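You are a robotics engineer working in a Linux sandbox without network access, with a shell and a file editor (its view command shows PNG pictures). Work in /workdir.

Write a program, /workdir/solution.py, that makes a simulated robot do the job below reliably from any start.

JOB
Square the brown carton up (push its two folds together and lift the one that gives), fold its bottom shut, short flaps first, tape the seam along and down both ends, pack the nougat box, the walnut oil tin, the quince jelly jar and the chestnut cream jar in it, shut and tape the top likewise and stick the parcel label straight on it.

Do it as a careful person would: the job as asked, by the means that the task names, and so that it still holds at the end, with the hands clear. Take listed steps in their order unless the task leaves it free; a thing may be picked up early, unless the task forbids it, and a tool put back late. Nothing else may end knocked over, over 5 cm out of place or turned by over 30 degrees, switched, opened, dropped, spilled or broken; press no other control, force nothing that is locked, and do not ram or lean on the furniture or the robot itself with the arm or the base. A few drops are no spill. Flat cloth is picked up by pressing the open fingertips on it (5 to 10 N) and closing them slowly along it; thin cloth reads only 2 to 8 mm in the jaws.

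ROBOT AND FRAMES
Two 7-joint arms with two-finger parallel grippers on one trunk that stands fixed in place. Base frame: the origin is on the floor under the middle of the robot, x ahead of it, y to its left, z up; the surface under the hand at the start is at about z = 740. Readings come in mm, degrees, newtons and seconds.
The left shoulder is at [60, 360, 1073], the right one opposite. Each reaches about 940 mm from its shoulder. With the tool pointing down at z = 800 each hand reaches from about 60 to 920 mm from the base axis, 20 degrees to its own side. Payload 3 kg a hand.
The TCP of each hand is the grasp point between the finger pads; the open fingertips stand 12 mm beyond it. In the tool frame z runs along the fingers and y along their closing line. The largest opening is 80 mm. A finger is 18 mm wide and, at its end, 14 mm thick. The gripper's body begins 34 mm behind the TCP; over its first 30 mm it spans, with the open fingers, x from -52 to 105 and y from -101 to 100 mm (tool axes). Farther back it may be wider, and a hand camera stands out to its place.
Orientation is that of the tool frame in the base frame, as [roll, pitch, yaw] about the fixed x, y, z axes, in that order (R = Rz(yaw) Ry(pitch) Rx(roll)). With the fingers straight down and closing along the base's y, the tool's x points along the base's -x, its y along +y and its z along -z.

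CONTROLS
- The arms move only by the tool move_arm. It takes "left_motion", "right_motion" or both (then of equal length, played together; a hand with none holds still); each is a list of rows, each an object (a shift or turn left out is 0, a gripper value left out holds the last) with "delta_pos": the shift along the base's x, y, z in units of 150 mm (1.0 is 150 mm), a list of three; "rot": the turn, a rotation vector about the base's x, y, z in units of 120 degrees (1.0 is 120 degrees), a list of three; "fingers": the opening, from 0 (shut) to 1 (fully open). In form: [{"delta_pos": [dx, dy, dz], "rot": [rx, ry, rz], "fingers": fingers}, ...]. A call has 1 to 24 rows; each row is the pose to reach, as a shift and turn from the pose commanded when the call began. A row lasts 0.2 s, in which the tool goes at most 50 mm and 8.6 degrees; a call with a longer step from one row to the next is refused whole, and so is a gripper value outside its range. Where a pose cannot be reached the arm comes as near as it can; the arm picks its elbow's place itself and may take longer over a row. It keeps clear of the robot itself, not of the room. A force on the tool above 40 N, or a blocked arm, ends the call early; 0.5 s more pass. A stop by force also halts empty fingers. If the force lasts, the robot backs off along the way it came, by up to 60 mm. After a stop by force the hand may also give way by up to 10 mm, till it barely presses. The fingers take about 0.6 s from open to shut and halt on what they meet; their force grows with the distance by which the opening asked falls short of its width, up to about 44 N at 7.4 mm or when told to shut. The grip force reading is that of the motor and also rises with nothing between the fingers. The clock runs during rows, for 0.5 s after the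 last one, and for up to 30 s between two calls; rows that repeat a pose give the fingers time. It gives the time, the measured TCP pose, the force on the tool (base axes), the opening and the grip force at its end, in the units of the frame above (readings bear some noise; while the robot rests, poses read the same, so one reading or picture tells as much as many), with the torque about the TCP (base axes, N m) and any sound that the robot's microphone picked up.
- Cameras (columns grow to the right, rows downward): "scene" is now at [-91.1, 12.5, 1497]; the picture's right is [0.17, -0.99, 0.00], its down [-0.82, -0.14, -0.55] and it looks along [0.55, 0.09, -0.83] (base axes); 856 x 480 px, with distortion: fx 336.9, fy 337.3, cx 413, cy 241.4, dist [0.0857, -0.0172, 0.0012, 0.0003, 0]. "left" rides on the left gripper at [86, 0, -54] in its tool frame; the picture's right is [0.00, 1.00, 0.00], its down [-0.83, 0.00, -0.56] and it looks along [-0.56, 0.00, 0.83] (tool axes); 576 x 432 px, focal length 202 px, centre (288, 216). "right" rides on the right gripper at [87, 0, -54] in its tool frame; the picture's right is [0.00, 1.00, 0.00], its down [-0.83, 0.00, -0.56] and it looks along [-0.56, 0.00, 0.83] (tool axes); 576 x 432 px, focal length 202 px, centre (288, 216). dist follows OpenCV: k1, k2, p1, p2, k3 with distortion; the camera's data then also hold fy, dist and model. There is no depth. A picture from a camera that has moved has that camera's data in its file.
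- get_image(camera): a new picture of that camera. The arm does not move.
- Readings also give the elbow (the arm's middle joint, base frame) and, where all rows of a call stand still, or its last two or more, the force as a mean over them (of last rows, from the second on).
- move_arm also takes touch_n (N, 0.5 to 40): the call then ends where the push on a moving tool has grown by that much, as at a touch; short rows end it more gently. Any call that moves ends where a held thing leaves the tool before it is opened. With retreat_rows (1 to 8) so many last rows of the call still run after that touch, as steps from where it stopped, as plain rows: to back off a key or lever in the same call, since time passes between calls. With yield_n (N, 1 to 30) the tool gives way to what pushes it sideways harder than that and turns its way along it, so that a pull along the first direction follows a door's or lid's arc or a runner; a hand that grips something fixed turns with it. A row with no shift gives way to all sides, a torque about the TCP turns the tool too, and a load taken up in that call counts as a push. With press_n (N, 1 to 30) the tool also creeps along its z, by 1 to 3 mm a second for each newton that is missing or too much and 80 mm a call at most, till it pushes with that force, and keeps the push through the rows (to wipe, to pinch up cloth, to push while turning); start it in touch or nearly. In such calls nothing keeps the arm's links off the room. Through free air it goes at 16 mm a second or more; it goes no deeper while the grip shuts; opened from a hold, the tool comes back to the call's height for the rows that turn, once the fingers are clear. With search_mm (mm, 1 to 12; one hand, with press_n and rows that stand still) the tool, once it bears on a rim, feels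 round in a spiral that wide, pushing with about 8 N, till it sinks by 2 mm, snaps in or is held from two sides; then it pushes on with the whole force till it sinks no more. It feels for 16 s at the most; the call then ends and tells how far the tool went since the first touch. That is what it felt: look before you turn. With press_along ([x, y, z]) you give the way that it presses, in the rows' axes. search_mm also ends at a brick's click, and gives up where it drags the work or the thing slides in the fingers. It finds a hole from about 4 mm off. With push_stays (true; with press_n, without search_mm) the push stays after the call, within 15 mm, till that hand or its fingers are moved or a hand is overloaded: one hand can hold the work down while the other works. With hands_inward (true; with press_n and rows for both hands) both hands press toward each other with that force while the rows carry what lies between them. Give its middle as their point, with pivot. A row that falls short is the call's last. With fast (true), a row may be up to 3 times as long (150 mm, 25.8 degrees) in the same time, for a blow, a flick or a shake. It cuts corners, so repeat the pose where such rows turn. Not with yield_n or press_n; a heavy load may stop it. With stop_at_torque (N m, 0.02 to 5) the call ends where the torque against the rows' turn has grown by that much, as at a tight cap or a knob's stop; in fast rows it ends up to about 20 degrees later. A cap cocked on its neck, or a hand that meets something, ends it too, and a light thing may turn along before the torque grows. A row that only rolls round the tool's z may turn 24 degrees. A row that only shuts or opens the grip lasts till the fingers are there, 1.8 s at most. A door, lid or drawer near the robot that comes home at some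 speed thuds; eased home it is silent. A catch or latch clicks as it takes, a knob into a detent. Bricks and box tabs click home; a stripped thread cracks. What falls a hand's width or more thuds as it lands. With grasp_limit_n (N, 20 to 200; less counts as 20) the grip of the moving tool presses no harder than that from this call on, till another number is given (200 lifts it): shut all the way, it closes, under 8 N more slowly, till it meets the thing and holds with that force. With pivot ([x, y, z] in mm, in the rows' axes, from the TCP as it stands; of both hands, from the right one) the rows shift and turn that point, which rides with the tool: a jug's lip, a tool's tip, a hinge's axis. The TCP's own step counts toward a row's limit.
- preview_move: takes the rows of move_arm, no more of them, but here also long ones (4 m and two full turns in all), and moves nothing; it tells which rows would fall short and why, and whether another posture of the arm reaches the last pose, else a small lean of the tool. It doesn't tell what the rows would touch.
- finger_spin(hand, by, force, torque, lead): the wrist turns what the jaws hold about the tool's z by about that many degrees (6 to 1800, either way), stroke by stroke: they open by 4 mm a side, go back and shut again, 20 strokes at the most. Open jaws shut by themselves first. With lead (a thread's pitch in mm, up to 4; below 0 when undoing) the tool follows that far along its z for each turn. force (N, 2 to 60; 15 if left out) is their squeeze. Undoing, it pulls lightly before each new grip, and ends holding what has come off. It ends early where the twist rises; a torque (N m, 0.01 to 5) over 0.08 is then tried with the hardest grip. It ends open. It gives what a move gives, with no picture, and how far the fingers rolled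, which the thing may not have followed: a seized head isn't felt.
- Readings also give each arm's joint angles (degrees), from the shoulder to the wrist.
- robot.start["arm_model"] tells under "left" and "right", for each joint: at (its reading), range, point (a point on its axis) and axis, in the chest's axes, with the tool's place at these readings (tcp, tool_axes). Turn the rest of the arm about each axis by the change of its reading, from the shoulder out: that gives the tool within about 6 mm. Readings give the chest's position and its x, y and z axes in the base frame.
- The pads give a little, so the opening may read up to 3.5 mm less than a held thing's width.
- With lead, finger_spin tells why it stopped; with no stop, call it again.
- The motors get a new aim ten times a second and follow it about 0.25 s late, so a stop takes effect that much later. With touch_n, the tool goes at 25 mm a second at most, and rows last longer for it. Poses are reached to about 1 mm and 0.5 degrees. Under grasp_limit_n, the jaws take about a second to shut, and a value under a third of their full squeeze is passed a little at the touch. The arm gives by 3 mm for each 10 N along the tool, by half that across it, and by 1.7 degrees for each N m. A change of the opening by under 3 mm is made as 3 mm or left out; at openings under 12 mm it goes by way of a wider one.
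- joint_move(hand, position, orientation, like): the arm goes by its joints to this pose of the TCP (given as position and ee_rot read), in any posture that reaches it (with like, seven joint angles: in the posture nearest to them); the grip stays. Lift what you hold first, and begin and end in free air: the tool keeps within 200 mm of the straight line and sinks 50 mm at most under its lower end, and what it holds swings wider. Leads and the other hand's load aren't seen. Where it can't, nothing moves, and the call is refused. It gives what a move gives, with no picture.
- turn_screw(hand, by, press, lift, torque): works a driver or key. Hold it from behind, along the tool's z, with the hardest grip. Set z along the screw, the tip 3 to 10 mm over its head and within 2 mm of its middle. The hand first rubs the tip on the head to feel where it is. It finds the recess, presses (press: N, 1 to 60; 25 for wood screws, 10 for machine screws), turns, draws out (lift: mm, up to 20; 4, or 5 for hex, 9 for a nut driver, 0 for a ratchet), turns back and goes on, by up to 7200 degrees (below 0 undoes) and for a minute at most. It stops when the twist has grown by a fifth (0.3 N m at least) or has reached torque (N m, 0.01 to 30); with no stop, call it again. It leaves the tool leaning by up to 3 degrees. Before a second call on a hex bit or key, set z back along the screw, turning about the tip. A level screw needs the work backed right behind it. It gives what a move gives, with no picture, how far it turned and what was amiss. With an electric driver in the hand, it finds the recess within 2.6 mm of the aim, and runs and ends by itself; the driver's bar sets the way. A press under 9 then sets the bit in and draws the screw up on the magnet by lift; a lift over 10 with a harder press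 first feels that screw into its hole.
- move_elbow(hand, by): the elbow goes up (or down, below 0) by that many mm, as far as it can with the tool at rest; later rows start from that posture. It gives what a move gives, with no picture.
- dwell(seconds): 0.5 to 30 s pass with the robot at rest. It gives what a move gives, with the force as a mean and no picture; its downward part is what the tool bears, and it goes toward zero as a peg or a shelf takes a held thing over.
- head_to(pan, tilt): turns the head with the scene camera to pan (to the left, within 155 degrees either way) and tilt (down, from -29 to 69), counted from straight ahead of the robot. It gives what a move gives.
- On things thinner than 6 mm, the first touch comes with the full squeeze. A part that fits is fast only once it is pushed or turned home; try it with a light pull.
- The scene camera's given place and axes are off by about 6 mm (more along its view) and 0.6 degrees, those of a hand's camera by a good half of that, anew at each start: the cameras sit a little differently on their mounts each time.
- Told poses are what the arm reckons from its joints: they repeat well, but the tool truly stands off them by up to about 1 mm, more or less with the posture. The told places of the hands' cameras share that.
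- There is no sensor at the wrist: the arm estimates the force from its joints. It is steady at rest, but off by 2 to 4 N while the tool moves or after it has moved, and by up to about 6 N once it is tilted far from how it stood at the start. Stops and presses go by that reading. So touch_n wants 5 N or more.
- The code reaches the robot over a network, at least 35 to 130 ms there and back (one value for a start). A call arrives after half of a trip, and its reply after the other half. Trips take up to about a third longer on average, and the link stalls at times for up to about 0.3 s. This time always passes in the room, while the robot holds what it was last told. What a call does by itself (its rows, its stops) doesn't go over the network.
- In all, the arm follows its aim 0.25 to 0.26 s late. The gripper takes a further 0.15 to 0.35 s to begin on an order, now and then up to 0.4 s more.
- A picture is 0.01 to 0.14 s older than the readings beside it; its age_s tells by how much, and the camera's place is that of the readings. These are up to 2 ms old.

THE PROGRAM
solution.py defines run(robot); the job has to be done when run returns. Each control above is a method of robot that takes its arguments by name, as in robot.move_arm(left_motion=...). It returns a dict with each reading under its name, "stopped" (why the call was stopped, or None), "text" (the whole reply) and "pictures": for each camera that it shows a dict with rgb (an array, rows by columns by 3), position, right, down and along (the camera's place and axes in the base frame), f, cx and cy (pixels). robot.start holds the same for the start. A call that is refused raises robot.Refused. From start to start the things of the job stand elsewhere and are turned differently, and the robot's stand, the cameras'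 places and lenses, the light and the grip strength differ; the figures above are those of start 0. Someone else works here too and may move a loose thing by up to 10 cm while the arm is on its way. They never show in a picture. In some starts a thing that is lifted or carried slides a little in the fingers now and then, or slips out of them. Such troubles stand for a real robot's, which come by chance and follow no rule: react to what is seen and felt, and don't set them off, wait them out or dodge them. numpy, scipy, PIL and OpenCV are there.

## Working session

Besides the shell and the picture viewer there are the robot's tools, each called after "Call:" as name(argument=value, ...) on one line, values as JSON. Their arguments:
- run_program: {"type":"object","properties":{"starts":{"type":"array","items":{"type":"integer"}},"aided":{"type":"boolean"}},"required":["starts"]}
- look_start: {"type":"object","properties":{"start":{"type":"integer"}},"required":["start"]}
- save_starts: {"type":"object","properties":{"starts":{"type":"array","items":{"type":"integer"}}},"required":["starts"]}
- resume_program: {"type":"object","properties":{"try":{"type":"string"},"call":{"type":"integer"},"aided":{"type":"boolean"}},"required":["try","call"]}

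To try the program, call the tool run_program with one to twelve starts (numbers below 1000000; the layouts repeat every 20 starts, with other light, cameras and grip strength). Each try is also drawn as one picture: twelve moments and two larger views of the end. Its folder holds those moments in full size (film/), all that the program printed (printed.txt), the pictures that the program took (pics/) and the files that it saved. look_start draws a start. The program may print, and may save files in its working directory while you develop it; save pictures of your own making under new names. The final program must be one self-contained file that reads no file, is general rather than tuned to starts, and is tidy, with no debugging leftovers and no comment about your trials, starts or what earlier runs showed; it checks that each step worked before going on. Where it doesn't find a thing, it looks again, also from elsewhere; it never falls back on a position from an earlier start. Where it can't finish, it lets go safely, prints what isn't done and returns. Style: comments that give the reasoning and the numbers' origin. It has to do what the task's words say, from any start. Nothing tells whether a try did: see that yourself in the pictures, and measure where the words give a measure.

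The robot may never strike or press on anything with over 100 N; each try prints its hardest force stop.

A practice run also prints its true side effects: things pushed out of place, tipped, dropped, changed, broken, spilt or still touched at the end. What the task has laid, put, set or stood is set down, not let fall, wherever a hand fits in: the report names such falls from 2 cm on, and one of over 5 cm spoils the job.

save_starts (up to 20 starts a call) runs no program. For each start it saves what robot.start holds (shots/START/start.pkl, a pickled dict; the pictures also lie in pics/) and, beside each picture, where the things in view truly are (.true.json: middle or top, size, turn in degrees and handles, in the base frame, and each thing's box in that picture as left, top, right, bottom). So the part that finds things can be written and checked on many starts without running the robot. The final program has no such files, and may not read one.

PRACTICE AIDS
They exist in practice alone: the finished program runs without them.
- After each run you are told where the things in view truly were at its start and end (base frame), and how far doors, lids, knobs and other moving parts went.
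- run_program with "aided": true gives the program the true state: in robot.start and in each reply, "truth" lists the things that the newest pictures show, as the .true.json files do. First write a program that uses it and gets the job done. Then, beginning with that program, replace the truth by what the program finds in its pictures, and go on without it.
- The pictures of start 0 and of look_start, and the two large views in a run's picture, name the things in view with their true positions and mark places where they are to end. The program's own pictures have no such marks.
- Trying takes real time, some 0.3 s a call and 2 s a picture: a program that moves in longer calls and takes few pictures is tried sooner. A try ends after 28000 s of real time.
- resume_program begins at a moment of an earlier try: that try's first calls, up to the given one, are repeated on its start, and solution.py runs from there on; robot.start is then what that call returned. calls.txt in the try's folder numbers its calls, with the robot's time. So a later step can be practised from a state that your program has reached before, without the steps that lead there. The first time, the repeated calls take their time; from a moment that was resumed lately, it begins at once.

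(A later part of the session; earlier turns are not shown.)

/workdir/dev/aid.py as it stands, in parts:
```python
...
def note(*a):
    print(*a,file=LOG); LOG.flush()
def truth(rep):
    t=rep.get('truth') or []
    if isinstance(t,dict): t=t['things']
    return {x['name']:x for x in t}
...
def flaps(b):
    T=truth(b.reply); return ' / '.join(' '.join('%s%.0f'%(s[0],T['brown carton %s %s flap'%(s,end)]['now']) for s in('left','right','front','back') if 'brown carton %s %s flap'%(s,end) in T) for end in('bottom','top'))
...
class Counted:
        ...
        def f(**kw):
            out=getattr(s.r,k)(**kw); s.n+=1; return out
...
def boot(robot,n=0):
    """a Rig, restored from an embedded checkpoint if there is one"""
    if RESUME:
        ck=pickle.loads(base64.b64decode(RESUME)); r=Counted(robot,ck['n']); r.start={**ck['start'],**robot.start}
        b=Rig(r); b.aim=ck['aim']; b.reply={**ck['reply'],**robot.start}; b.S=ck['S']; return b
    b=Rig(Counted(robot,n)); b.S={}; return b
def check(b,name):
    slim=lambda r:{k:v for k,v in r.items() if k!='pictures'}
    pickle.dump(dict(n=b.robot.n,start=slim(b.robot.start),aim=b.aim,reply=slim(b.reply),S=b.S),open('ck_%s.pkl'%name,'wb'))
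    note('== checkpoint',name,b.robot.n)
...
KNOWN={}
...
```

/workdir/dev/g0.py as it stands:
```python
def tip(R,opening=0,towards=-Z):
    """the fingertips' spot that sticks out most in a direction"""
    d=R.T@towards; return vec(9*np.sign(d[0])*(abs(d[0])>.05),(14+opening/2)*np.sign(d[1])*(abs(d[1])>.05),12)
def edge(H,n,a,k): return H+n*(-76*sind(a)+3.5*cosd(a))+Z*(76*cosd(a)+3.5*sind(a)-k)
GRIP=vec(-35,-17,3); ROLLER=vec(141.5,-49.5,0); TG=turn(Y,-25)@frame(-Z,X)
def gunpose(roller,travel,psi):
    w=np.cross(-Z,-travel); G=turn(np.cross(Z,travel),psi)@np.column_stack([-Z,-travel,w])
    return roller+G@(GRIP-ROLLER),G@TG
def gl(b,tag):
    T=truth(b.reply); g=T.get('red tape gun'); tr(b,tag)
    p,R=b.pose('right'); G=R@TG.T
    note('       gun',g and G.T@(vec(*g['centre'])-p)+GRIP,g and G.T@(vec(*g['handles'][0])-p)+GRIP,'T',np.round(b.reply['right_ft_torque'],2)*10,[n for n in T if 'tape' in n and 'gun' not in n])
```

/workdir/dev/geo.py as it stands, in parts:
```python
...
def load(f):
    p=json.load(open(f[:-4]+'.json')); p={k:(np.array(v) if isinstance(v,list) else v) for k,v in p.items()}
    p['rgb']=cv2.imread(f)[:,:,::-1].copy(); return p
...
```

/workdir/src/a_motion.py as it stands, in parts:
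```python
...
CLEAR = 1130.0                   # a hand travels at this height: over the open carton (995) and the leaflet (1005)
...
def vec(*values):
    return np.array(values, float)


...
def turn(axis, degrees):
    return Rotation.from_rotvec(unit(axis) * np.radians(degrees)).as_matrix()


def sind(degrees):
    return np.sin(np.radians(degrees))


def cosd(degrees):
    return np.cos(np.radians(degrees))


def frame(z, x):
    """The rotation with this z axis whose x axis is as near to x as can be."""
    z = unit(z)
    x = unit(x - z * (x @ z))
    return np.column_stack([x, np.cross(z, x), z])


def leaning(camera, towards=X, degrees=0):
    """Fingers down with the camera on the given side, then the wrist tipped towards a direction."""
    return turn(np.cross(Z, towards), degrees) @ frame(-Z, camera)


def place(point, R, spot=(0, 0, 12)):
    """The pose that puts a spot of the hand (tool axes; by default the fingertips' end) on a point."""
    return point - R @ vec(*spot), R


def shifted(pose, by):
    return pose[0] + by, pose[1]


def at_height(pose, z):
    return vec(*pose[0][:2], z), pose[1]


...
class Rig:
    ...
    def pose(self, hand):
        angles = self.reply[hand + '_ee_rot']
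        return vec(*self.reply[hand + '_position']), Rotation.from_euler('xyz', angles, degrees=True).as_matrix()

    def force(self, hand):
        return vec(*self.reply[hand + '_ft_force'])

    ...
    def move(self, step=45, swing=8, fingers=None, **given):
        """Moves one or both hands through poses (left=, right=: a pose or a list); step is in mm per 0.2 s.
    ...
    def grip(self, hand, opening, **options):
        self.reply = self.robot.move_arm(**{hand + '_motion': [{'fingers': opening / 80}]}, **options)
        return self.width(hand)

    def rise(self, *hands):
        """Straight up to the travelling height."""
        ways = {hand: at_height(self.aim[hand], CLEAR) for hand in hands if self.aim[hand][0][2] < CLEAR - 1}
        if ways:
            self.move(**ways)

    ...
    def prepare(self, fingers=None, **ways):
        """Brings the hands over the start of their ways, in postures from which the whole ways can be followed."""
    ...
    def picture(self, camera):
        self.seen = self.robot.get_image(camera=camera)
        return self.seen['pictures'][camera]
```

View /workdir/start0/pics/000_scene.png

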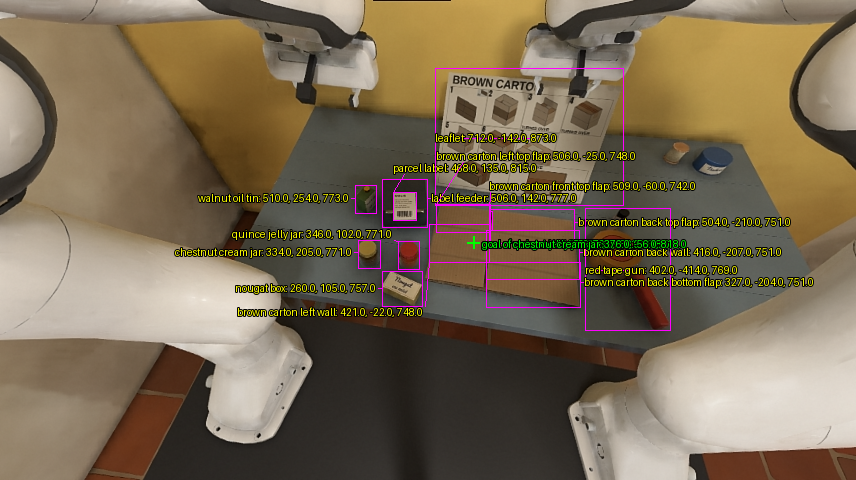

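```bash
cd /workdir && cat runs/071_start6/log.txt | cut -c1-260; cat runs/070_start6/log.txt | cut -c1-200 | head -50; cat dev/geo.py dev/lay.py dev/k2.py dev/dry.py dev/m.py
```

```text
plan right 24 [  5. -20.  -2. 131.  10.  68. -90.]
plan left 24 [ 36.   2.   3. 109.   9.  63. -56.]
swing left [ 31.   2.   7. 109.   9.  63. -56.] None
swing right [  5. -20.  -3. 131.  10.  68. -90.] None
spin1 #490  l86 r86 f44 b41 ([432.0, -168.0, 792.0], 89.0, 90) L [-0.  3.  1.] R [-0.  1.  2.] []
spin2 #491  l86 r86 f44 b41 ([432.0, -168.0, 792.0], 89.0, 90) L [ 1.  0. -0.] R [ 1. -0.  1.] []
spin3 #492  l86 r86 f44 b41 ([432.0, -168.0, 792.0], 89.0, 90) L [ 0.  5. -1.] R [ 1. -6. -0.] []
spin9 #493  l86 r86 f43 b36 ([437.0, -247.0, 792.0], 114.0, 90) L [ 0.  9. -2.] R [ 1. -4.  0.] []
spin11 #494  l86 r86 f43 b36 ([437.0, -247.0, 792.0], 114.0, 90) L [ 1.  1. -2.] R [1. 1. 1.] []
plan left 24 [ 10. -29.  -1. 139.  -1.  70.   9.]
swing left [ 10. -29.  -1. 139.  -1.  70.  10.] None
plan right 24 [-32. -18.   1. 129.   0.  69. -32.]
swing right [-32. -18.  -0. 129.  -0.  68. -32.] None
[ 507.2 -215.8  792.3] [ 0.4 -0.9 -0. ]
plan right 13 [ 36.  12. -83. 111.  40.  58. 106.]
swing right [ 36.  11. -83. 112.  38.  57. 107.] None
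22.1
plan right 24 [-27.  -4.   2. 129.  86.  58. -82.]
swing right [-24.  -4.  -1. 130.  86.  58. -82.] None
over #508 th90 l90 / l86 f43 b36 None (114.0, 90) L [-2. -0. -3.] R [-1.  0. -2.]
       gun [-0.5  0.6 -2.7] [-94.5 -17.    3.9] T [-2.3 -1.6  0. ] []
plan left 20 [ -67.   43.  118.  137.  -45.   42. -170.]
swing left [ -66.   45.  117.  137.  -48.   43. -168.] None
hold #514  l89 r89 f61 b82 ([447.0, -221.0, 792.0], 105.0, 90) L [-3. -1. 10.] R [-1.  1. -3.] []
hold #515  l90 r90 f75 b87 ([447.0, -221.0, 792.0], 105.0, 90) L [-2. -0. 18.] R [-1.  1. -3.] []
== checkpoint ready 515
off -11.956693923347093
  feel 9.5 [-0.2  1.1  1.   1.5  1.7  1.4  1.5  1.1  1.6  2.2  2.2  2.2  1.8  3.1  4.5]
touch #533 th90 r90 b90 / l90 r90 f75 b87 [ 521.  -201.5  792. ] (105.0, 90) L [-3. -0. 18.] R [ 0. -2. -4.]
       gun [-1.   0.9 -2.7] [-93.9 -17.4   4.3] T [-4.1 -3.8  0.1] []
z-40 #534 th90 r90 b90 / l90 r90 f75 b87 [ 521.  -201.5  792. ] (105.0, 90) L [-3. -0. 18.] R [ 0. -3. -3.]
       gun [-0.2  0.2 -2.1] [-93.4 -17.4   4.3] T [-6.9 -0.2  0.1] []
z-20 #535 th90 r90 b90 / l90 r90 f75 b87 [ 521.  -201.5  792. ] (105.0, 90) L [-3. -0. 18.] R [-1. -2. -3.]
       gun [-0.4  0.4 -2.2] [-93.6 -17.3   4. ] T [-7.  -1.7 -0.4] []
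z-4 #536 th90 r90 b90 / l90 r90 f75 b87 [ 521.  -201.5  792. ] (105.0, 90) L [-3. -0. 18.] R [ 0. -1. -2.]
       gun [-1.3  0.3 -2.6] [-93.3 -17.6   4.6] T [-5.5 -1.1 -0.5] []
corner #537 th90 r90 b90 / l90 r90 f75 b87 [ 521.  -201.5  792. ] (105.0, 90) L [-3. -0. 18.] R [-1. -0. -2.]
       gun [-0.4  0.8 -3. ] [-93.7 -17.6   4.4] T [-2.4 -1.7  0.1] []
  feel 9.5 [0.5 0.3 0.5 1.  0.6 1.2 1.  0.7 0.4 0.9 1.5 2.6 1.  2.8 2.8]
x-50 #555 th90 b90 / l90 r90 f90 b90 [ 508. -161.  792.] (109.0, 90) L [-0.  6.  8.] R [  6. -15.  12.] heard: rip
       gun [-4.1  1.1 -2. ] [-96.7 -19.2   4.1] T [-5.6 -2.4 -0.3] []
x10 #556 th90 b90 / l90 r90 f90 b90 [ 486.5 -108.5  792. ] (109.0, 90) L [-1. 10.  9.] R [  7. -17.  11.]
       gun [-4.9  1.2 -2.2] [-97.4 -18.4   3.3] T [-8.5 -4.2 -0.7] []
x50 #559 th90 b90 / l92 r87 f47 b49 [482.  -91.5 792. ] (109.0, 90) L [ 0.  1. -2.] R [-1. -0. -1.]
       gun [-4.3  0.7 -2.2] [-97.1 -17.    3.4] T [ 1.5  0.2 -0.6] []
x100 #560 th90 b90 / l92 r87 f48 b49 [475.  -73.5 792. ] (108.0, 90) L [ 0.  1. -2.] R [ 1. -2.  0.]
       gun [-4.   0.3 -2.3] [-97.6 -17.3   3.8] T [-2.2 -0.9 -0.4] []
up #561 th90 b90 / l87 r86 f37 b47 [474.5 -73.5 792. ] (108.0, 90) L [ 1.  1. -2.] R [-0. -0. -2.]
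       gun [-4.  -0.1 -2.2] [-97.4 -16.6   4.1] T [-1.3 -0.3  0.7] []
plan right 13 [ 36.  12. -83. 111.  40.  58. 106.]
swing right [ 35.  12. -83. 111.  39.  59. 106.] None
down #567 th90 b90 / l87 r86 f37 b47 [474.5 -73.5 792. ] (108.0, 90) L [-1.  2. -1.] R [-0.  0.  1.]
       gun [-3.2  0.6 -1.7] [-97.6 -16.4   1. ] T [-2.3 -3.4 -0.9] []
== checkpoint strip 569
plan right 24 [  -7.   -2.   -0.  112.    9.   76. -124.]
swing right [  -2.   -2.   -5.  111.    9.   76. -124.] None
plan right 24 [-32. -18.   1. 129.   0.  69. -32.]
swing right [-33. -18.   1. 129.   1.  69. -32.] None
plan left 24 [ 32. -13.  -2. 128. -10.  52.  36.]
swing left [ 29. -13.   1. 128.  -9.  52.  35.] None
plan left 24 [  8.  -5.   1. 119.  28.  65. -92.]
swing left [ 10.  -5.   0. 119.  27.  65. -92.] None
== checkpoint looked 583
plan right 24 [  2.  -5.   7. 113.   3.  92.   7.]
swing right [  0.  -6.   9. 114.   3.  92.   7.] None
  feel 3.5 [-0.6 -0.7 -0.5 -0.9  1.8  4.4  6.9]
short #441  l37 r1 f-26 b-14 ([434.0, -168.0, 792.0], 91.0, 90) L [ 1.  0. -1.] R [-1. -3.  5.] []
short #443  l110 f-26 b-14 ([434.0, -169.0, 792.0], 91.0, 90) L [ 1.  0. -2.] R [0. 1. 3.] []
rest #444  l57 r1 f-26 b-14 ([434.0, -169.0, 792.0], 91.0, 90) L [ 1.  2. -2.] R [0. 2. 0.] []
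  feel 2.5 [0.6 0.8 1.8 1.1 3.2 5.8]
short #455  l57 r36 f-26 b-14 ([434.0, -169.0, 792.0], 91.0, 90) L [-1. -0. -3.] R [-1.  2.  3.] []
short #457  l75 r110 f-26 b-14 ([434.0, -168.0, 792.0], 90.0, 90) L [-1. -0. -3.] R [-1. -1.  5.] []
rest #458  l57 r56 f-26 b-14 ([434.0, -168.0, 792.0], 90.0, 90) L [ 0.  0. -3.] R [-0.  1.  0.] []
over #460  l57 r56 f-26 b-14 ([434.0, -168.0, 792.0], 90.0, 90) L [-1.  2. -0.] R [ 1. -1.  1.] []
half #461  l57 r67 f-26 b-14 ([434.0, -168.0, 792.0], 90.0, 90) L [-1.  2. -0.] R [-1.  0.  1.] []
held #462  l87 r87 f-26 b-14 ([434.0, -170.0, 792.0], 90.0, 90) L [-1.  2. -1.] R [0. 0. 5.] []
plan left 2 [ 72. -53. -36. 158. -43.  39.  23.]
swing left [ 74. -54. -37. 158. -45.  41.  25.] None
front #466  l87 r87 f-26 b-14 ([434.0, -170.0, 792.0], 90.0, 90) L [-2. -1.  2.] R [ 1. -1.  5.] []
front #467  l87 r87 f4 b-14 ([434.0, -170.0, 792.0], 90.0, 90) L [-4.  1. -1.] R [ 1. -1.  4.] []
front #468  l87 r87 f52 b-14 ([435.0, -170.0, 792.0], 90.0, 90) L [-2.  4.  3.] R [ 1. -1.  5.] []
f90 #470  l90 r90 f87 b-14 ([434.0, -171.0, 792.0], 91.0, 90) L [4. 3. 5.] R [0. 0. 0.] []
plan right 24 [ -16.   23.    1.   77.   16.  109. -150.]
swing right [ -19.   23.    5.   78.   15.  108. -149.] None
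back #476  l90 r90 f88 b-14 ([433.0, -171.0, 792.0], 91.0, 90) L [2. 4. 3.] R [ 2. -2.  3.] []
back #477  l90 r90 f88 b11 ([433.0, -171.0, 792.0], 91.0, 90) L [2. 4. 3.] R [ 2. -0.  0.] []
back #478  l90 r90 f88 b52 ([433.0, -171.0, 792.0], 91.0, 90) L [1. 2. 3.] R [ 2. -4.  3.] []
back #479  l90 r90 f88 b89 ([433.0, -171.0, 792.0], 91.0, 90) L [2. 2. 3.] R [-3.  1.  6.] []
off #482  l86 r86 f44 b41 ([432.0, -168.0, 792.0], 89.0, 90) L [ 1. -0. -1.] R [-0.  0.  0.] []
plan left 24 [ 10. -29.  -1. 139.  -1.  70.   9.]
swing left [ 10. -29.  -1. 139.  -0.  70.   9.] None
== checkpoint four 485
plan right 13 [ 36.  12. -83. 111.  39.  58. 106.]
swing right [ 36.  11. -82. 112.  38.  57. 107.] None
22.1
plan right -99 [  87.   77. -121.  163.  126.   91.  -56.]
l last):
  File "solution.py", line 362, in run
    try: main(boot(robot))
         ~~~~^^^^^^^^^^^^^
  File "solution.py", line 400, in main
    b.prepare(right=way); gl(b,'over'); b.move(right=way[0])
    ~~~~~~~~~^^^^^^^^^^^
  File "solution.py", line 254, in prepare
    raise Trouble(f'the {hand} arm has no posture for this step')
<run_path>.Trouble: the right arm has no posture for this step

import numpy as np, cv2, json
def load(f):
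    p=json.load(open(f[:-4]+'.json')); p={k:(np.array(v) if isinstance(v,list) else v) for k,v in p.items()}
    p['rgb']=cv2.imread(f)[:,:,::-1].copy(); return p
def project(p,P):
    d=np.asarray(P,float)-p['position']; z=d@p['along']; x=d@p['right']/z; y=d@p['down']/z
    if 'dist' in p:
        k1,k2,p1,p2,k3=p['dist']; r=x*x+y*y; s=1+k1*r+k2*r*r+k3*r**3
        x,y=x*s+2*p1*x*y+p2*(r+2*x*x),y*s+p1*(r+2*y*y)+2*p2*x*y
    return np.stack([p['cx']+p['f']*x,p['cy']+p.get('fy',p['f'])*y],-1)
def rect(p,o,a,b,ra,rb,res,grid=10):
    s=np.arange(ra[0],ra[1],1/res); t=np.arange(rb[1],rb[0],-1/res)
    P=np.asarray(o)+s[None,:,None]*np.asarray(a)+t[:,None,None]*np.asarray(b)
    uv=project(p,P).astype(np.float32)
    im=cv2.remap(p['rgb'][:,:,::-1],uv[...,0]-.5,uv[...,1]-.5,cv2.INTER_CUBIC)
    im=(255*(im/255.)**.7).astype(np.uint8)
    if grid:
        for k in range(int(np.ceil(ra[0]/grid)*grid),int(ra[1]),grid):
            for l in range(int(np.ceil(rb[0]/grid)*grid),int(rb[1]),grid):
                cv2.circle(im,(int((k-ra[0])*res),int((rb[1]-l)*res)),1,(0,255,0),-1)
            if k%(2*grid)==0: cv2.putText(im,str(k),(int((k-ra[0])*res)-10,12),0,.4,(0,255,255),1)
        for l in range(int(np.ceil(rb[0]/grid)*grid),int(rb[1]),grid):
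            if l%(2*grid)==0: cv2.putText(im,str(l),(0,int((rb[1]-l)*res)+4),0,.4,(0,255,255),1)
    return im
import json,numpy as np,pickle,sys
sys.path.insert(0,'/workdir/dev')
def T(s):
    out={}
    for c in ('left','right','scene'):
        d=json.load(open(f'/workdir/shots/{s}/pics/000_{c}.true.json')); t=d['things'] if isinstance(d,dict) else d
        out.update({x['name']:x for x in t})
    return out
if __name__=='__main__':
  for s in range(20):
    t=T(s); f=lambda n:('%4d %4d %4d'%(*t[n]['centre'][:2],t[n]['yaw'])) if n in t else ' '*14
    g=min(t[n]['centre'][1]-(60 if 'feeder' in n else 30) for n in t if any(k in n for k in('jar','tin','nougat','feeder')))
    print('%2d'%s,'C',f('brown carton'),'| gun',f('red tape gun'),'| leaf',f('leaflet'),'| feed',f('label feeder'),'| nou',f('nougat box'),'| gy %d'%g)
import pickle,sys
exec(open('src/a_motion.py').read()); exec(open('dev/g0.py').read())
st=pickle.load(open('shots/6/start.pkl','rb')); A=Arm(st,'right'); now=np.radians([st['right_joint angles']])
def ease(way):
    rows=subdivide({'r':way[0]},{'r':way},60,12)['r']; q=A.postures(way[0],now)
    if not len(q): return -99
    return max(-99,A.follow(q,rows,[None]*len(rows))[0].max())
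for psi in (-35,):
  for phi in (0,20,40,60):
    print('psi',psi,'phi',phi)
    for cy in (-150,-250,-350):
        o=''
        for cx in (380,460,540,650):
            for top in (849,920):
                t=turn(Z,phi)@Y; P=lambda s,z:gunpose(vec(cx,cy,top+z)+t*s,t,psi)
                o+='%4d'%ease([P(-150,60),P(-150,-60),P(-126,-60),P(-126,12),P(90,12),P(90,120)])
            o+=' |'
        print(cy,o,flush=True)
"""kinematics-only stand-in for the robot: dry.py [start] runs solution.py for reachability"""
import sys,pickle,runpy,os,numpy as np
sys.path.insert(0,'/workdir/src'); sys.path.insert(0,'/workdir/dev')
from a_motion import Arm,HANDS,Rotation
import lay
class Dry:
    class Refused(Exception): pass
    def __init__(s,n):
        s.start=pickle.load(open(f'/workdir/shots/{n}/start.pkl','rb')); s.start['truth']=list(lay.T(n).values())
        s.arm={h:Arm(s.start,h) for h in HANDS}; s.q={h:np.radians([s.start[h+'_joint angles']]) for h in HANDS}
        s.cmd={h:(np.array(s.start[h+'_position']),Rotation.from_euler('xyz',s.start[h+'_ee_rot'],degrees=True).as_matrix()) for h in HANDS}
        s.w={h:80 for h in HANDS}
    def rep(s,text=''):
        r=dict(s.start,text=text,stopped=None)
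        for h in HANDS:
            r[h+'_position']=list(s.cmd[h][0]); r[h+'_ee_rot']=list(Rotation.from_matrix(s.cmd[h][1]).as_euler('xyz',degrees=True)); r[h+'_joint angles']=list(np.degrees(s.q[h][0])); r[h+'_gripper_width']=s.w[h]
        return r
    def move_arm(s,**kw):
        t=''
        for h in HANDS:
            p0,R0=s.cmd[h]
            for row in kw.get(h+'_motion',[]):
                s.cmd[h]=(p0+150*np.array(row.get('delta_pos',[0,0,0])),Rotation.from_rotvec(120*np.array(row.get('rot',[0,0,0.])),degrees=True).as_matrix()@R0)
                s.q[h],miss=s.arm[h].solve(s.q[h],s.cmd[h],4)
                if miss[0]>2: t='%s out of reach %s'%(h,np.degrees(s.q[h][0]).round())
                if 'fingers' in row: s.w[h]=80*row['fingers']
        return s.rep(t)
    def joint_move(s,hand,position,orientation,like):
        s.cmd[hand]=(np.array(position),Rotation.from_euler('xyz',orientation,degrees=True).as_matrix()); s.q[hand]=np.radians([like]); return s.rep()
    def __getattr__(s,k): return lambda **kw:s.rep()
if __name__=='__main__':
    os.makedirs('/tmp/dry',exist_ok=True); os.chdir('/tmp/dry')
    try: runpy.run_path('/workdir/solution.py')['run'](Dry(int(sys.argv[1]) if sys.argv[1:] else 6))
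    except Exception as e:
        import traceback; print(''.join(traceback.format_exception(e)[-3:]))
    os.system('grep -e ^plan log.txt')
#!/usr/bin/env python3
"""montage: m.py out cols scale [r] files"""
import sys,cv2,numpy as np,os
out,cols,sc=sys.argv[1],int(sys.argv[2]),float(sys.argv[3]); fs=sys.argv[4:]
r=False
if fs[0]=='r': r=True; fs=fs[1:]
ims=[]
for f in fs:
    im=cv2.imread(f)
    if r and 'scene' not in f: im=im[::-1,::-1].copy()
    if 'scene' in f and os.environ.get('CROP'):
        a=[int(v) for v in os.environ['CROP'].split(',')]; im=im[a[1]:a[3],a[0]:a[2]]
    g=float(os.environ.get('GAM',0.8))
    im=(255*(im/255.)**g).astype(np.uint8)
    im=cv2.resize(im,None,fx=sc,fy=sc,interpolation=cv2.INTER_CUBIC if sc>1 else cv2.INTER_AREA)
    cv2.putText(im,os.path.basename(f)[:-4],(5,16),0,.5,(0,255,0),1); ims.append(im)
H=max(i.shape[0] for i in ims);W=max(i.shape[1] for i in ims)
rows=(len(ims)+cols-1)//cols
M=np.zeros((H*rows,W*cols,3),np.uint8)
for k,i in enumerate(ims): M[k//cols*H:k//cols*H+i.shape[0],k%cols*W:k%cols*W+i.shape[1]]=i
cv2.imwrite('/workdir/v/'+out+'.jpg',M,[1,92])
```

```bash
cd /workdir && python3 - <<'E'
import json
d=json.load(open('shots/6/pics/000_scene.true.json'))
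print(type(d), d.keys() if isinstance(d,dict) else '')
for x in (d['things'] if isinstance(d,dict) else d): print({k:v for k,v in x.items() if k!='box'})
if isinstance(d,dict): print({k:v for k,v in d.items() if k!='things'})
E
python3 dev/lay.py; cat dev/e13.py | sed -n 1,60p
```

```text
<class 'dict'> dict_keys(['time_s', 'things'])
{'name': 'brown carton', 'centre': [485.0, -125.0, 742.0], 'size': [220.0, 101.0, 4.0], 'yaw': -90.0, 'tilt': 0, 'foot_top_z': [740.0, 743.0]}
{'name': 'nougat box', 'centre': [549.0, 222.0, 757.0], 'size': [85.0, 45.0, 34.0], 'yaw': -14.0, 'tilt': 0, 'foot_top_z': [740.0, 774.0]}
{'name': 'brown carton inside', 'top': [440.0, -125.0, 818.0], 'size': [208.0, 138.0], 'yaw': -90.0}
{'name': 'walnut oil tin', 'centre': [487.0, 105.0, 773.0], 'size': [52.0, 36.0, 67.0], 'yaw': -118.0, 'tilt': 0, 'foot_top_z': [740.0, 807.0]}
{'name': 'quince jelly jar', 'centre': [373.0, 29.0, 771.0], 'size': [52.0, 52.0, 62.0], 'yaw': -16.0, 'tilt': 0, 'foot_top_z': [740.0, 802.0]}
{'name': 'chestnut cream jar', 'centre': [436.0, 193.0, 771.0], 'size': [52.0, 52.0, 62.0], 'yaw': 61.0, 'tilt': 0, 'foot_top_z': [740.0, 802.0]}
{'name': 'parcel label', 'centre': [593.0, 110.0, 815.0], 'size': [60.0, 90.0, 0.0], 'yaw': -90.0, 'tilt': 0, 'foot_top_z': [814.0, 816.0]}
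{'name': 'brown carton back top flap', 'centre': [574.0, -275.0, 751.0], 'handles': [[604.0, -275.0, 751.0]], 'moves': 'turns', 'axis': [0.0, 1.0, 0.0], 'pivot': [536.0, -275.0, 751.0], 'now': 0.0, 'shut_open': [90.0, 0.0]}
{'name': 'brown carton back wall', 'centre': [485.0, -275.0, 751.0], 'moves': 'turns', 'axis': [-1.0, 0.0, 0.0], 'pivot': [485.0, -385.0, 749.0], 'now': 178.0, 'shut_open': [90.0, 0.0]}
{'name': 'label feeder', 'centre': [631.0, 110.0, 777.0], 'size': [120.0, 118.0, 75.0], 'yaw': -90.0, 'tilt': 0, 'foot_top_z': [740.0, 815.0]}
{'name': 'leaflet', 'centre': [834.0, -200.0, 873.0], 'size': [420.0, 193.0, 265.0], 'yaw': -90.0, 'tilt': 0, 'foot_top_z': [740.0, 1005.0]}
{'name': 'brown carton front top flap', 'centre': [574.0, -125.0, 742.0], 'handles': [[604.0, -125.0, 742.0]], 'moves': 'turns', 'axis': [0.0, -1.0, 0.0], 'pivot': [536.0, -125.0, 742.0], 'now': 0.0, 'shut_open': [90.0, 0.0]}
{'name': 'brown carton left top flap', 'centre': [570.0, -90.0, 748.0], 'handles': [[600.0, -90.0, 748.0]], 'moves': 'turns', 'axis': [0.0, 1.0, -0.03], 'pivot': [532.0, -90.0, 748.0], 'now': 0.0, 'shut_open': [90.0, 0.0]}
{'name': 'brown carton back bottom flap', 'centre': [396.0, -275.0, 751.0], 'handles': [[366.0, -311.0, 751.0]], 'moves': 'turns', 'axis': [0.0, -1.0, 0.0], 'pivot': [434.0, -275.0, 751.0], 'now': 0.0, 'shut_open': [90.0, 0.0]}
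{'name': 'brown carton left wall', 'centre': [485.0, -90.0, 748.0], 'moves': 'turns', 'axis': [-1.0, 0.0, 0.0], 'pivot': [485.0, -165.0, 749.0], 'now': 2.0, 'shut_open': [90.0, 0.0]}
{'name': 'red tape gun', 'centre': [514.0, -526.0, 769.0], 'size': [307.0, 125.0, 58.0], 'yaw': 10.0, 'tilt': 0, 'foot_top_z': [740.0, 798.0], 'handles': [[425.0, -559.0, 769.0]]}
{'time_s': 0.0}
 0 C  420  -57  -92 | gun  402 -414   13 | leaf  712 -142  -91 | feed  506  142  -79 | nou  260  105 -107 | gy 72
 1 C  409 -202  -98 | gun  401 -617   13 | leaf  663 -262 -104 | feed  484  137  -78 | nou  369  122   90 | gy -45
 2 C                | gun  475 -437   16 | leaf  814 -179  -87 | feed  601  149  -75 | nou  454  354   41 | gy 89
 3 C  559 -110 -111 | gun                | leaf                | feed  672  131 -115 | nou  510  194  128 | gy 28
 4 C  385  -75  -90 | gun                | leaf  734 -150  -90 | feed  531  160  -90 | nou  411  174  -61 | gy 49
 5 C  389 -236  -78 | gun                | leaf  717 -340  -93 | feed  577   32  -68 | nou  380   33  178 | gy -93
 6 C  485 -125  -90 | gun  514 -526   10 | leaf  834 -200  -90 | feed  631  110  -90 | nou  549  222  -14 | gy -1
 7 C  421 -110  -64 | gun                | leaf  792 -160  -83 | feed  587  139  -82 | nou  330  257  119 | gy 50
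 8 C  558 -106  -74 | gun                | leaf  867 -241  -81 | feed  625  121  -93 | nou  417  208   -9 | gy -18
 9 C  535 -125  -90 | gun                | leaf                | feed  681  110  -90 | nou  557  164  108 | gy 19
10 C                | gun  411 -544   11 | leaf                | feed  573  132 -101 | nou  280  222 -166 | gy -41
11 C  425 -163  -66 | gun                | leaf  791 -169  -87 | feed  576   76  -84 | nou  551  262   19 | gy 16
12 C  356  -67  -91 | gun                | leaf  806   18  -94 | feed  431  171  -95 | nou  301  184   35 | gy 111
13 C  505 -144  -99 | gun                | leaf                | feed  635  194  -77 | nou  505   42  -88 | gy 12
14 C                | gun                | leaf  734 -250  -90 | feed  531   60  -90 | nou  349   55   97 | gy 0
15 C  488 -181  -96 | gun                | leaf                | feed  680   37  -65 | nou  538   51  -99 | gy -29
16 C  385  -75  -90 | gun                | leaf  734 -150  -90 | feed  531  160  -90 | nou  395  267   75 | gy 80
17 C  525  -28  -81 | gun                | leaf  793 -116  -88 | feed                | nou  374  145  -99 | gy 115
18 C  535 -176  -71 | gun                | leaf                | feed  698  105  -90 | nou  608  236 -176 | gy 0
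19 C  682 -180  -85 | gun                | leaf                | feed  774  144  -97 | nou  628  192 -124 | gy -41
def run(robot):
    b=Bot(robot)
    c=A(484,-222,742);u=rot(Z,-89)@X; v=np.cross(Z,u)
    B=c+110*u; B[2]=743.5
    L=c-110*u; L[2]=740
    I=np.interp; W=45
    def right(t,k=None,gap=None):
        a=np.radians(t); tau=I(t,[10,30],[20,25]); ta=np.radians(tau)
        if k is None: k=0
        if gap is None: gap=I(t,[60,78],[1,-3])
        Cu,Cz=150*np.cos(a),150*np.sin(a); oz=Cz+3.5+gap-W*np.sin(ta)
        E=[(Cu+3.5*np.sin(a),Cz-3.5*np.cos(a)),(Cu,Cz+3.5)]
        ou=max([eu-(ez-oz)*np.tan(ta) for eu,ez in E if ez>oz]+[Cu+(oz-Cz)/np.tan(a)+3.5/np.sin(a)]*int(oz<E[0][1] and t>30))
        R=rot(v,tau)@frame(-Z,-v)
        side=np.sign(R[:,1]@u)
        return B+u*(ou-k)+Z*oz-R@A(0,side*W/2,12),R
    def left(t,k=None):
        if k is None: k=I(t,[6,10,14,20,30,50],[11,8,5,3,1,-1])
        lean=I(t,[30,70],[0,27]); R=rot(-v,lean)@frame(-Z,-u)
        return L+u*k+Z*(1+18*np.sin(np.radians(lean)))-R@A(-9,0,12),R
    up=lambda P,d:(P[0]+d,P[1])
    def side(t,k=None):
        a=np.radians(t); d=u*np.cos(a)+Z*np.sin(a); n=u*np.sin(a)-Z*np.cos(a)
        if k is None: k=I(t,[6,10,14,20,30,40],[11,8,5,3,1,0])
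        R=rot(v,-3)@frame(-Z,u)
        return B+d*150+3.5*n-u*k-R@A(-9,0,I(t,[2,6],[8.5,6])),R
    def left0(t,k=None):
        if k is None: k=I(t,[6,10,14,20,30,50],[11,8,5,3,1,0])
        return left(0,k)
    b.go(left=up(left0(2,-15),Z*100),right=up(side(2,-15),Z*100),fingers={'left':0,'right':0})
    b.go(left=left0(2,-15),right=side(2,-15),step=15)
    b.go(left=left0(2),right=side(2),step=3)
    for t in (6,10,14,20,30,40,50,58):
        b.go(left=left(t),right=side(t),step=4,turn=3)
    tr(b,'top %.1f'%th(b))
    for t in (50,40,30,20,12):
        b.go(left=left(t,-1),right=side(t,-1),step=6,turn=3); log('ease',t,th(b))
    b.go(right=up(side(12),u*20+Z*70),step=15); tr(b,'rest %.1f'%th(b))
    b.go(right=up(right(10,-4),Z*70),fingers={'right':W})
    b.go(right=right(10,-4),step=6); tr(b,'notch %.1f'%th(b))
    for t in (10,20,30,40,50,60,70,78):
        b.go(left=left(t,-1),right=right(t),step=4,turn=3)
        if t in(10,40,78): tr(b,'arc %d %.1f'%(t,th(b)))
    if th(b)<60: return
    b.go(left=up(left(78),-u*10),step=5);tr(b,'left off %.1f'%th(b))
    b.go(left=up(left(78),-u*10+Z*200))
    b.go(left=up(left(0),-u*150+Z*250))
    for t in (85,92,100,110,120,130):
        b.go(right=right(t),step=4);tr(b,'arc %d %.1f'%(t,th(b)))
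    b.pic('scene')
    for t in (120,110,100,90,80,70):
        b.go(right=right(t,0,-1),step=5);tr(b,'back %d %.1f'%(t,th(b)))
        if t==100:
            b.go(right=right(t,0,6),step=2);tr(b,'lifted %d %.1f'%(t,th(b)))
        if t<=100: b.go(right=right(t,0,6),step=2);log('   ',th(b))
    b.go(right=up(right(70),u*40+Z*100));tr(b,'off %.1f'%th(b))
    b.last=robot.dwell(seconds=10);tr(b,'dwell %.1f'%th(b))
    b.pic('scene')
```

```bash
cd /workdir && cat > dev/p6.py <<'E'
def tp(b,tag):
    T=truth(b.reply); f=T.get('brown carton'); l=T.get('parcel label'); fd=T.get('label feeder')
    note(tag,'#%d'%b.robot.n,flaps(b).split('/')[1],f and (f['centre'],f['yaw']),l and (l['centre'],l['yaw'],l['tilt'],l['size'],l['foot_top_z']),'L',b.force('left').round(),'R',b.force('right').round(),[k for k in b.reply['text'].split('\n') if 'hear' in k])
def where(b):
    T=truth(b.robot.get_image(camera='scene')); KNOWN.update(T); f=T['brown carton']; u=turn(Z,f['yaw'])@X
    c=vec(*f['centre'])-np.cross(Z,u)*76.8; c[2]=792.3; return c,(u if u[1]<0 else -u)
def park(b,hand): b.prepare(**{hand:[(vec(450,300 if hand=='left' else -600,CLEAR),leaning(-X))]})
def feel(b,hand,pose,d,newtons,back=4,most=7):
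    b.move(**{hand:shifted(pose,-d*back)},step=5); f0=b.force(hand); fs=[]
    for k in np.arange(-back+1.5,most,1.5):
        b.move(**{hand:shifted(pose,d*k)}); f=-(b.force(hand)-f0)@d; fs.append('%.1f'%f+'r'*('rip' in b.reply['text']))
        if f>=newtons: break
    note('  feel',k,*fs); return d*k
def shift(b,c,n,half,to,by,top):
    ways={}
    for hand,s in (('left',1),('right',-1)):
        R=leaning(n*s,n*s,10); p=c+s*n*half; p[2]=top-32
        p0=place(p,R,(-9,0,12)); w=[shifted(p0,n*s*20+Z*80),shifted(p0,n*s*20),shifted(p0,-n*s*1.5)]
        for k in range(1,7):
            Q=turn(Z,by*k/6); w.append((c+(to-c)*k/6+Q@(w[2][0]-c),Q@R))
        w+=[shifted(w[-1],Q@n*s*15),shifted(w[-1],Q@n*s*15+Z*80)]; ways[hand]=w
    b.prepare(fingers=80,**ways)
    for i,j,step in ((0,1,45),(1,2,20),(2,3,4),(3,9,10),(9,11,20)):
        b.move(step=step,swing=4,**{h:w[i:j] for h,w in ways.items()})
def run(robot):
    try: main(boot(robot))
    except Exception: note(traceback.format_exc()[-400:])
def main(b):
    c,u=where(b); shift(b,c,-u,113.5,vec(520,-210,c[2]),30,847); b.rise('left','right'); park(b,'left'); park(b,'right'); c,u=where(b); v=np.cross(Z,u); note(c,u*100)
    g=vec(*KNOWN['red tape gun']['centre']) if 'red tape gun' in KNOWN else vec(575,-715,769); G=turn(Z,10)
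    pick=(g+G@GRIP,G@TG)
    RL=leaning(u,-u,25); top=c-u*80+Z*54.5
    def hold(a,h,roll):
        Q=turn(u,roll)@RL
        return place(top+v*(75-76*sind(a)+3.5*cosd(a)+3)+Z*(76*cosd(a)+h-4),Q,(-9,40*np.sign(Q[:,1]@v),12))
    flat=place(top,RL,(-9,0,12))
    way=[hold(28,25,14),hold(28,-12,14),hold(46,-8,14),shifted(flat,Z*25),flat]
    note(way[0][1][:,1])
    b.prepare(fingers=80,left=[shifted(way[0],-u*100+Z*50)]+way); b.move(left=way[0])
    for p in way[1:]: b.move(left=p,step=5,swing=3); tp(b,'hold')
    feel(b,'left',flat,-Z,12,0,9); tp(b,'held'); b.picture('scene')
    b.prepare(fingers=60,right=[pick]); b.move(right=shifted(pick,Z*40)); b.move(right=pick,step=10)
    note(b.grip('right',0)); b.move(right=shifted(pick,Z*30),step=8); b.move(right=at_height(pick,1000),step=20); b.rise('right')
    P=lambda s,z,psi=-35:gunpose(c+Z*(54.5+z)-u*s,-u,psi)
    way=[P(-170,80),P(-150,-60),P(-126,-60),P(-126,12),P(-110,12,-15),P(30,12,-15),P(30,120,-15)]
    b.prepare(right=way); b.move(right=way[0]); b.S.update(c=c,u=u); gl(b,'over'); check(b,'ready')
    p,R=b.pose('right'); G=R@TG.T; g=truth(b.reply)['red tape gun']; w0,w1=[(G.T@(vec(*x)-p)+GRIP)[2] for x in(g['centre'],g['handles'][0])]; off=w0+(w0-w1)*141.5/93; note('off',off)
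    P=lambda s,z,psi=-35:gunpose(c+Z*(54.5+z)-u*s+v*off,-u,psi)
    b.move(right=P(-150,-60),step=20); d=feel(b,'right',P(-125.5,-60),-u,5,6,10); gl(b,'touch')
    for z in (-40,-20,-4): b.move(right=shifted(P(-125.5,z),d-u),step=4); gl(b,'z%d'%z)
    b.move(right=[P(-132,-2),P(-130,20),P(-108,20,-15)],step=6); gl(b,'corner'); d=feel(b,'right',P(-108,12,-15),-Z,6,6,8)
    for x in (-70,-20,25): b.move(right=shifted(P(x,12,-15),d),step=5); gl(b,'x%d'%x)
    b.move(right=P(15,130,-15),step=15); gl(b,'up'); b.move(right=P(-300,130))
    b.move(left=shifted(b.aim['left'],Z*25),step=8); tp(b,'off'); park(b,'left'); b.picture('scene')
    b.prepare(right=[pick]); b.move(right=shifted(pick,Z*40)); b.move(right=shifted(pick,Z*1),step=4); gl(b,'down'); b.grip('right',60); b.rise('right'); check(b,'strip')
    R=leaning(u,u,10); lk=(c+u*200+Z*130,R); b.prepare(right=[lk]); b.move(right=lk); b.picture('right'); park(b,'right')
    R=frame(X*cosd(35)-Z*sind(35),-Y); pin=place(vec(548+16,110,815),R)
    way=[shifted(pin,-X*50+Z*10),pin,shifted(pin,-X*90+Z*40)]
    b.prepare(fingers=40,left=way); b.move(left=way[0]); b.picture('left'); b.move(left=pin,step=8); tp(b,'at'); check(b,'atlabel'); note(b.grip('left',0)); tp(b,'pinched'); b.picture('left')
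    for k in (10,30,60,90): b.move(left=shifted(pin,-X*k+Z*k*.4),step=5); tp(b,'pull%d'%k)
    b.picture('left'); b.picture('scene'); check(b,'label')
E
dev/rs 70 four src/a_motion.py dev/aid.py dev/g0.py dev/p6.py
```

```text
070_start6 call 485
```

Call:
resume_program(try="070_start6", call=485, aided=true)

```text
start 6: the program ran to its end; ended at 1049 s after 91 calls; force stops 0; side effects: pc label is still touched; picture: runs/072_start6/film.png
truly, at the start (base frame, mm): brown carton middle [485.0, -125.0, 742.0], turned -90.0 degrees; nougat box middle [549.0, 222.0, 757.0], turned -14.0 degrees; brown carton inside top [440.0, -125.0, 818.0], turned -90.0 degrees; walnut oil tin middle [487.0, 105.0, 773.0], turned -118.0 degrees; quince jelly jar middle [373.0, 29.0, 771.0], turned -16.0 degrees; chestnut cream jar middle [436.0, 193.0, 771.0], turned 61.0 degrees; parcel label middle [593.0, 110.0, 815.0], turned -90.0 degrees; brown carton back top flap middle [574.0, -275.0, 751.0], turned to 0.0 degrees (shut 90.0, open 0.0); brown carton back wall middle [485.0, -275.0, 751.0], turned to 178.0 degrees (shut 90.0, open 0.0); label feeder middle [631.0, 110.0, 777.0], turned -90.0 degrees; leaflet middle [834.0, -200.0, 873.0], turned -90.0 degrees; brown carton front top flap middle [574.0, -125.0, 742.0], turned to 0.0 degrees (shut 90.0, open 0.0); brown carton left top flap middle [570.0, -90.0, 748.0], turned to 0.0 degrees (shut 90.0, open 0.0); brown carton back bottom flap middle [396.0, -275.0, 751.0], turned to 0.0 degrees (shut 90.0, open 0.0); brown carton left wall middle [485.0, -90.0, 748.0], turned to 2.0 degrees (shut 90.0, open 0.0); red tape gun middle [514.0, -526.0, 769.0], turned 10.0 degrees
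truly, at the end (base frame, mm): brown carton middle [439.0, -254.0, 792.0], turned 119.0 degrees; quince jelly jar middle [372.0, 29.0, 771.0], turned -16.0 degrees; parcel label middle [497.0, 111.0, 830.0], turned -90.0 degrees; label feeder middle [631.0, 110.0, 777.0], turned -90.0 degrees; brown carton right wall middle [453.0, -119.0, 792.0], turned to 90.0 degrees (shut 90.0, open 0.0); brown carton right top flap middle [471.0, -153.0, 839.0], turned to 89.9 degrees (shut 90.0, open 0.0); brown carton back top flap middle [541.0, -198.0, 843.0], turned to 89.5 degrees (shut 90.0, open 0.0); brown carton front top flap middle [473.0, -236.0, 843.0], turned to 90.2 degrees (shut 90.0, open 0.0); brown carton left top flap middle [542.0, -282.0, 839.0], turned to 89.9 degrees (shut 90.0, open 0.0); red tape gun middle [579.0, -714.0, 769.0], turned 10.0 degrees; brown carton left wall middle [561.0, -315.0, 792.0], turned to 90.0 degrees (shut 90.0, open 0.0)
truly, parts that move: brown carton back top flap turns from 90 (shut) to 0 (open) degrees: 0 at the start, 0 to 89.5 on the way, 89.5 at the end; brown carton back wall turns from 90 (shut) to 0 (open) degrees: 178 at the start, 90 to 178 on the way, 90 at the end; brown carton front top flap turns from 90 (shut) to 0 (open) degrees: 0 at the start, 0 to 90.3 on the way, 90.2 at the end; brown carton left top flap turns from 90 (shut) to 0 (open) degrees: 0 at the start, 0 to 89.9 on the way, 89.9 at the end; brown carton back bottom flap turns from 90 (shut) to 0 (open) degrees: 0 at the start, 0 to 0 on the way, 0 at the end; brown carton left wall turns from 90 (shut) to 0 (open) degrees: 2 at the start, 2 to 90 on the way, 90 at the end; brown carton right top flap turns from 90 (shut) to 0 (open) degrees: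 86.5 at the start, 86.4 to 89.9 on the way, 89.9 at the end; brown carton right wall turns from 90 (shut) to 0 (open) degrees: 90 at the start, 90 to 90 on the way, 90 at the end
```

```bash
cd /workdir && dev/show 3 0.7 6 | grep -v -e ^swing | cut -c1-220
```

```text
plan right 24 [  5. -20.  -2. 131.  10.  68. -90.]
plan left 24 [ 36.   2.   3. 109.   9.  63. -56.]
plan left 24 [ 10. -29.  -1. 139.  -1.  70.   9.]
plan right 24 [-32. -18.   1. 129.   0.  69. -32.]
[ 506.2 -216.8  792.3] [ 48.5 -87.5  -0. ]
[-0.8 -0.5 -0.2]
plan left 24 [  50.  -13.    0.  133.  -14.   33. -184.]
hold #502  l87 r87 f53 b35 ([439.0, -254.0, 792.0], 119.0) ([593.0, 110.0, 815.0], -90.0, 0, [60.0, 90.0, 0.0], [814.0, 816.0]) L [2. 2. 2.] R [ 0. -1.  2.] []
hold #503  l87 r87 f49 b50 ([439.0, -255.0, 792.0], 119.0) ([593.0, 110.0, 815.0], -90.0, 0, [60.0, 90.0, 0.0], [814.0, 816.0]) L [2. 3. 1.] R [ 0. -1.  2.] []
hold #504  l87 r87 f52 b54 ([439.0, -254.0, 792.0], 119.0) ([593.0, 110.0, 815.0], -90.0, 0, [60.0, 90.0, 0.0], [814.0, 816.0]) L [-2.  2.  2.] R [ 0. -1.  2.] []
hold #505  l89 r89 f79 b78 ([439.0, -254.0, 792.0], 119.0) ([593.0, 110.0, 815.0], -90.0, 0, [60.0, 90.0, 0.0], [814.0, 816.0]) L [-1.  2. 11.] R [ 0. -1.  2.] []
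  feel 7.5 -0.9r 0.1r 0.3r 0.2r 1.8r
held #511  l90 r90 f88 b87 ([439.0, -254.0, 792.0], 119.0) ([593.0, 110.0, 815.0], -90.0, 0, [60.0, 90.0, 0.0], [814.0, 816.0]) L [-2.  4. 12.] R [ 0. -1.  2.] []
plan right 13 [ 36.  12. -83. 111.  40.  58. 106.]
22.1
plan right 24 [-25.   0.  -0. 124.  84.  62. -81.]
over #522 th90 l90 / l90 r90 f90 b89 [ 506.5 -217.   792. ] (119.0, 90) L [-0.  4. 11.] R [-1.  1. -3.]
       gun [ 0.4  0.3 -3.9] [-93.3 -17.7   3.9] T [-2.8 -1.1 -1.2] []
== checkpoint ready 522
off -15.738511545083487
  feel 4.5 1.0r -0.2r 0.0r 3.0r 4.5r 4.5r 5.2r
touch #531 th90 l90 / l90 r90 f90 b89 [ 506.5 -217.   792. ] (119.0, 90) L [-0.  4. 11.] R [ 2. -4. -3.]
       gun [ 0.1  0.7 -3.7] [-92.6 -17.5   4.2] T [-6.6 -4.3 -0.1] []
z-40 #532 th90 l90 / l90 r90 f90 b89 [ 506.5 -217.   792. ] (119.0, 90) L [-0.  4. 10.] R [ 0. -4. -4.] heard: snap, rip
       gun [-0.1  1.4 -4.5] [-92.9 -18.3   3.7] T [-7.4 -4.8 -0.8] []
z-20 #533 th90 l90 / l90 r90 f90 b89 [ 506.5 -217.   792. ] (119.0, 90) L [ 0.  4. 10.] R [ 0. -2. -2.] heard: rip
       gun [-0.7  1.4 -3.8] [-92.9 -17.8   3.6] T [-6.2 -2.5 -0.6] []
z-4 #534 th90 l90 / l90 r90 f90 b89 [ 506.5 -217.   792. ] (119.0, 90) L [ 0.  3. 10.] R [ 1. -3. -3.] heard: rip
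       gun [-0.7  1.5 -4.1] [-93.  -19.1   3.7] T [-7.6 -4.1 -0.1] []
corner #535 th90 l90 / l90 r90 f90 b89 [ 506.5 -217.   792. ] (119.0, 90) L [ 0.  3. 10.] R [-0. -1. -3.]
       gun [ 0.3  0.  -3.7] [-92.4 -17.5   3.7] T [-0.6 -1.3  1.1] []
  feel 4.5 -1.0r -1.2r -0.2r 0.0r 1.0r 4.6r 7.1r
x-70 #544 th90 l90 / l90 r90 f90 b90 [ 506.5 -217.   792. ] (119.0, 90) L [ 0.  3. 10.] R [-0. -1.  5.] heard: rip
       gun [ 1.   0.3 -3.9] [-93.  -16.6   3.6] T [2.1 2.7 0.5] []
x-20 #545 th90 l90 / l90 r90 f90 b90 [ 506.5 -217.   792. ] (119.0, 90) L [ 0.  3. 10.] R [ 1. -1.  5.] heard: rip, rip
       gun [ 0.4  0.6 -4. ] [-93.2 -17.6   3.6] T [2.7 0.8 0.4] []
x25 #546 th90 l90 / l90 r90 f90 b90 [ 506.5 -217.   792. ] (119.0, 90) L [0. 3. 9.] R [-0. -1.  5.] heard: rip
       gun [ 0.7  0.3 -3.3] [-93.  -17.5   3.6] T [2.8 2.8 0.5] []
up #547 th90 l90 / l90 r90 f90 b90 [ 506.5 -217.   792. ] (119.0, 90) L [ 1.  2. 10.] R [ 1. -3. -4.] heard: snap
       gun [ 0.3  2.7 -2.9] [-91.6 -21.6   0.7] T [-6.7 -2.4 -1.6] []
off #549  l90 r90 f90 b90 ([439.0, -254.0, 792.0], 119.0) ([593.0, 110.0, 815.0], -90.0, 0, [60.0, 90.0, 0.0], [814.0, 816.0]) L [ 0.  1. -2.] R [ 0.  0. -2.] []
plan left 24 [ 10. -29.  -1. 139.  -1.  70.   9.]
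plan right 13 [ 36.  12. -83. 111.  40.  58. 106.]
down #556 th90  /  None (119.0, 90) L [-0. -0. -0.] R [0. 1. 1.]
       gun [ 3.1  0.3 -2. ] [-90.2 -16.7  -0.9] T [-2.5 -1.  -0.2] []
== checkpoint strip 558
plan right 24 [  -7.    1.    1.  108.    8.   77. -127.]
plan right 24 [-32. -18.   1. 129.   0.  69. -32.]
plan left 21 [  27.  -22.    3.  146.  -77.   24. -176.]
at #568  l90 r90 f90 b90 ([439.0, -254.0, 792.0], 119.0) ([593.0, 110.0, 815.0], -90.0, 0, [60.0, 90.0, 0.0], [814.0, 816.0]) L [-2.  4. -1.] R [-0. -0.  2.] []
== checkpoint atlabel 568
0.7
pinched #569  l90 r90 f90 b90 ([439.0, -254.0, 792.0], 119.0) ([595.0, 110.0, 823.0], -90.0, 0, [60.0, 90.0, 0.0], [815.0, 831.0]) L [-2.  3. 12.] R [ 0. -0.  2.] []
pull10 #571  l90 r90 f90 b90 ([439.0, -254.0, 792.0], 119.0) ([573.0, 111.0, 832.0], -90.0, 54, [60.0, 90.0, 0.0], [809.0, 856.0]) L [ 1.  2. -1.] R [0. 0. 1.] []
pull30 #572  l90 r90 f90 b90 ([439.0, -254.0, 792.0], 119.0) ([564.0, 110.0, 825.0], -90.0, 4, [60.0, 90.0, 0.0], [815.0, 835.0]) L [ 4.  1. -4.] R [ 0. -0.  2.] []
pull60 #573  l90 r90 f90 b90 ([439.0, -254.0, 792.0], 119.0) ([534.0, 110.0, 831.0], -90.0, 19, [60.0, 90.0, 0.0], [815.0, 847.0]) L [ 3.  2. -2.] R [ 0. -0.  2.] []
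pull90 #574  l90 r90 f90 b90 ([439.0, -254.0, 792.0], 119.0) ([497.0, 111.0, 830.0], -90.0, 42, [60.0, 90.0, 0.0], [801.0, 859.0]) L [ 2.  2. -3.] R [-0. -1.  3.] []
== checkpoint label 576
```

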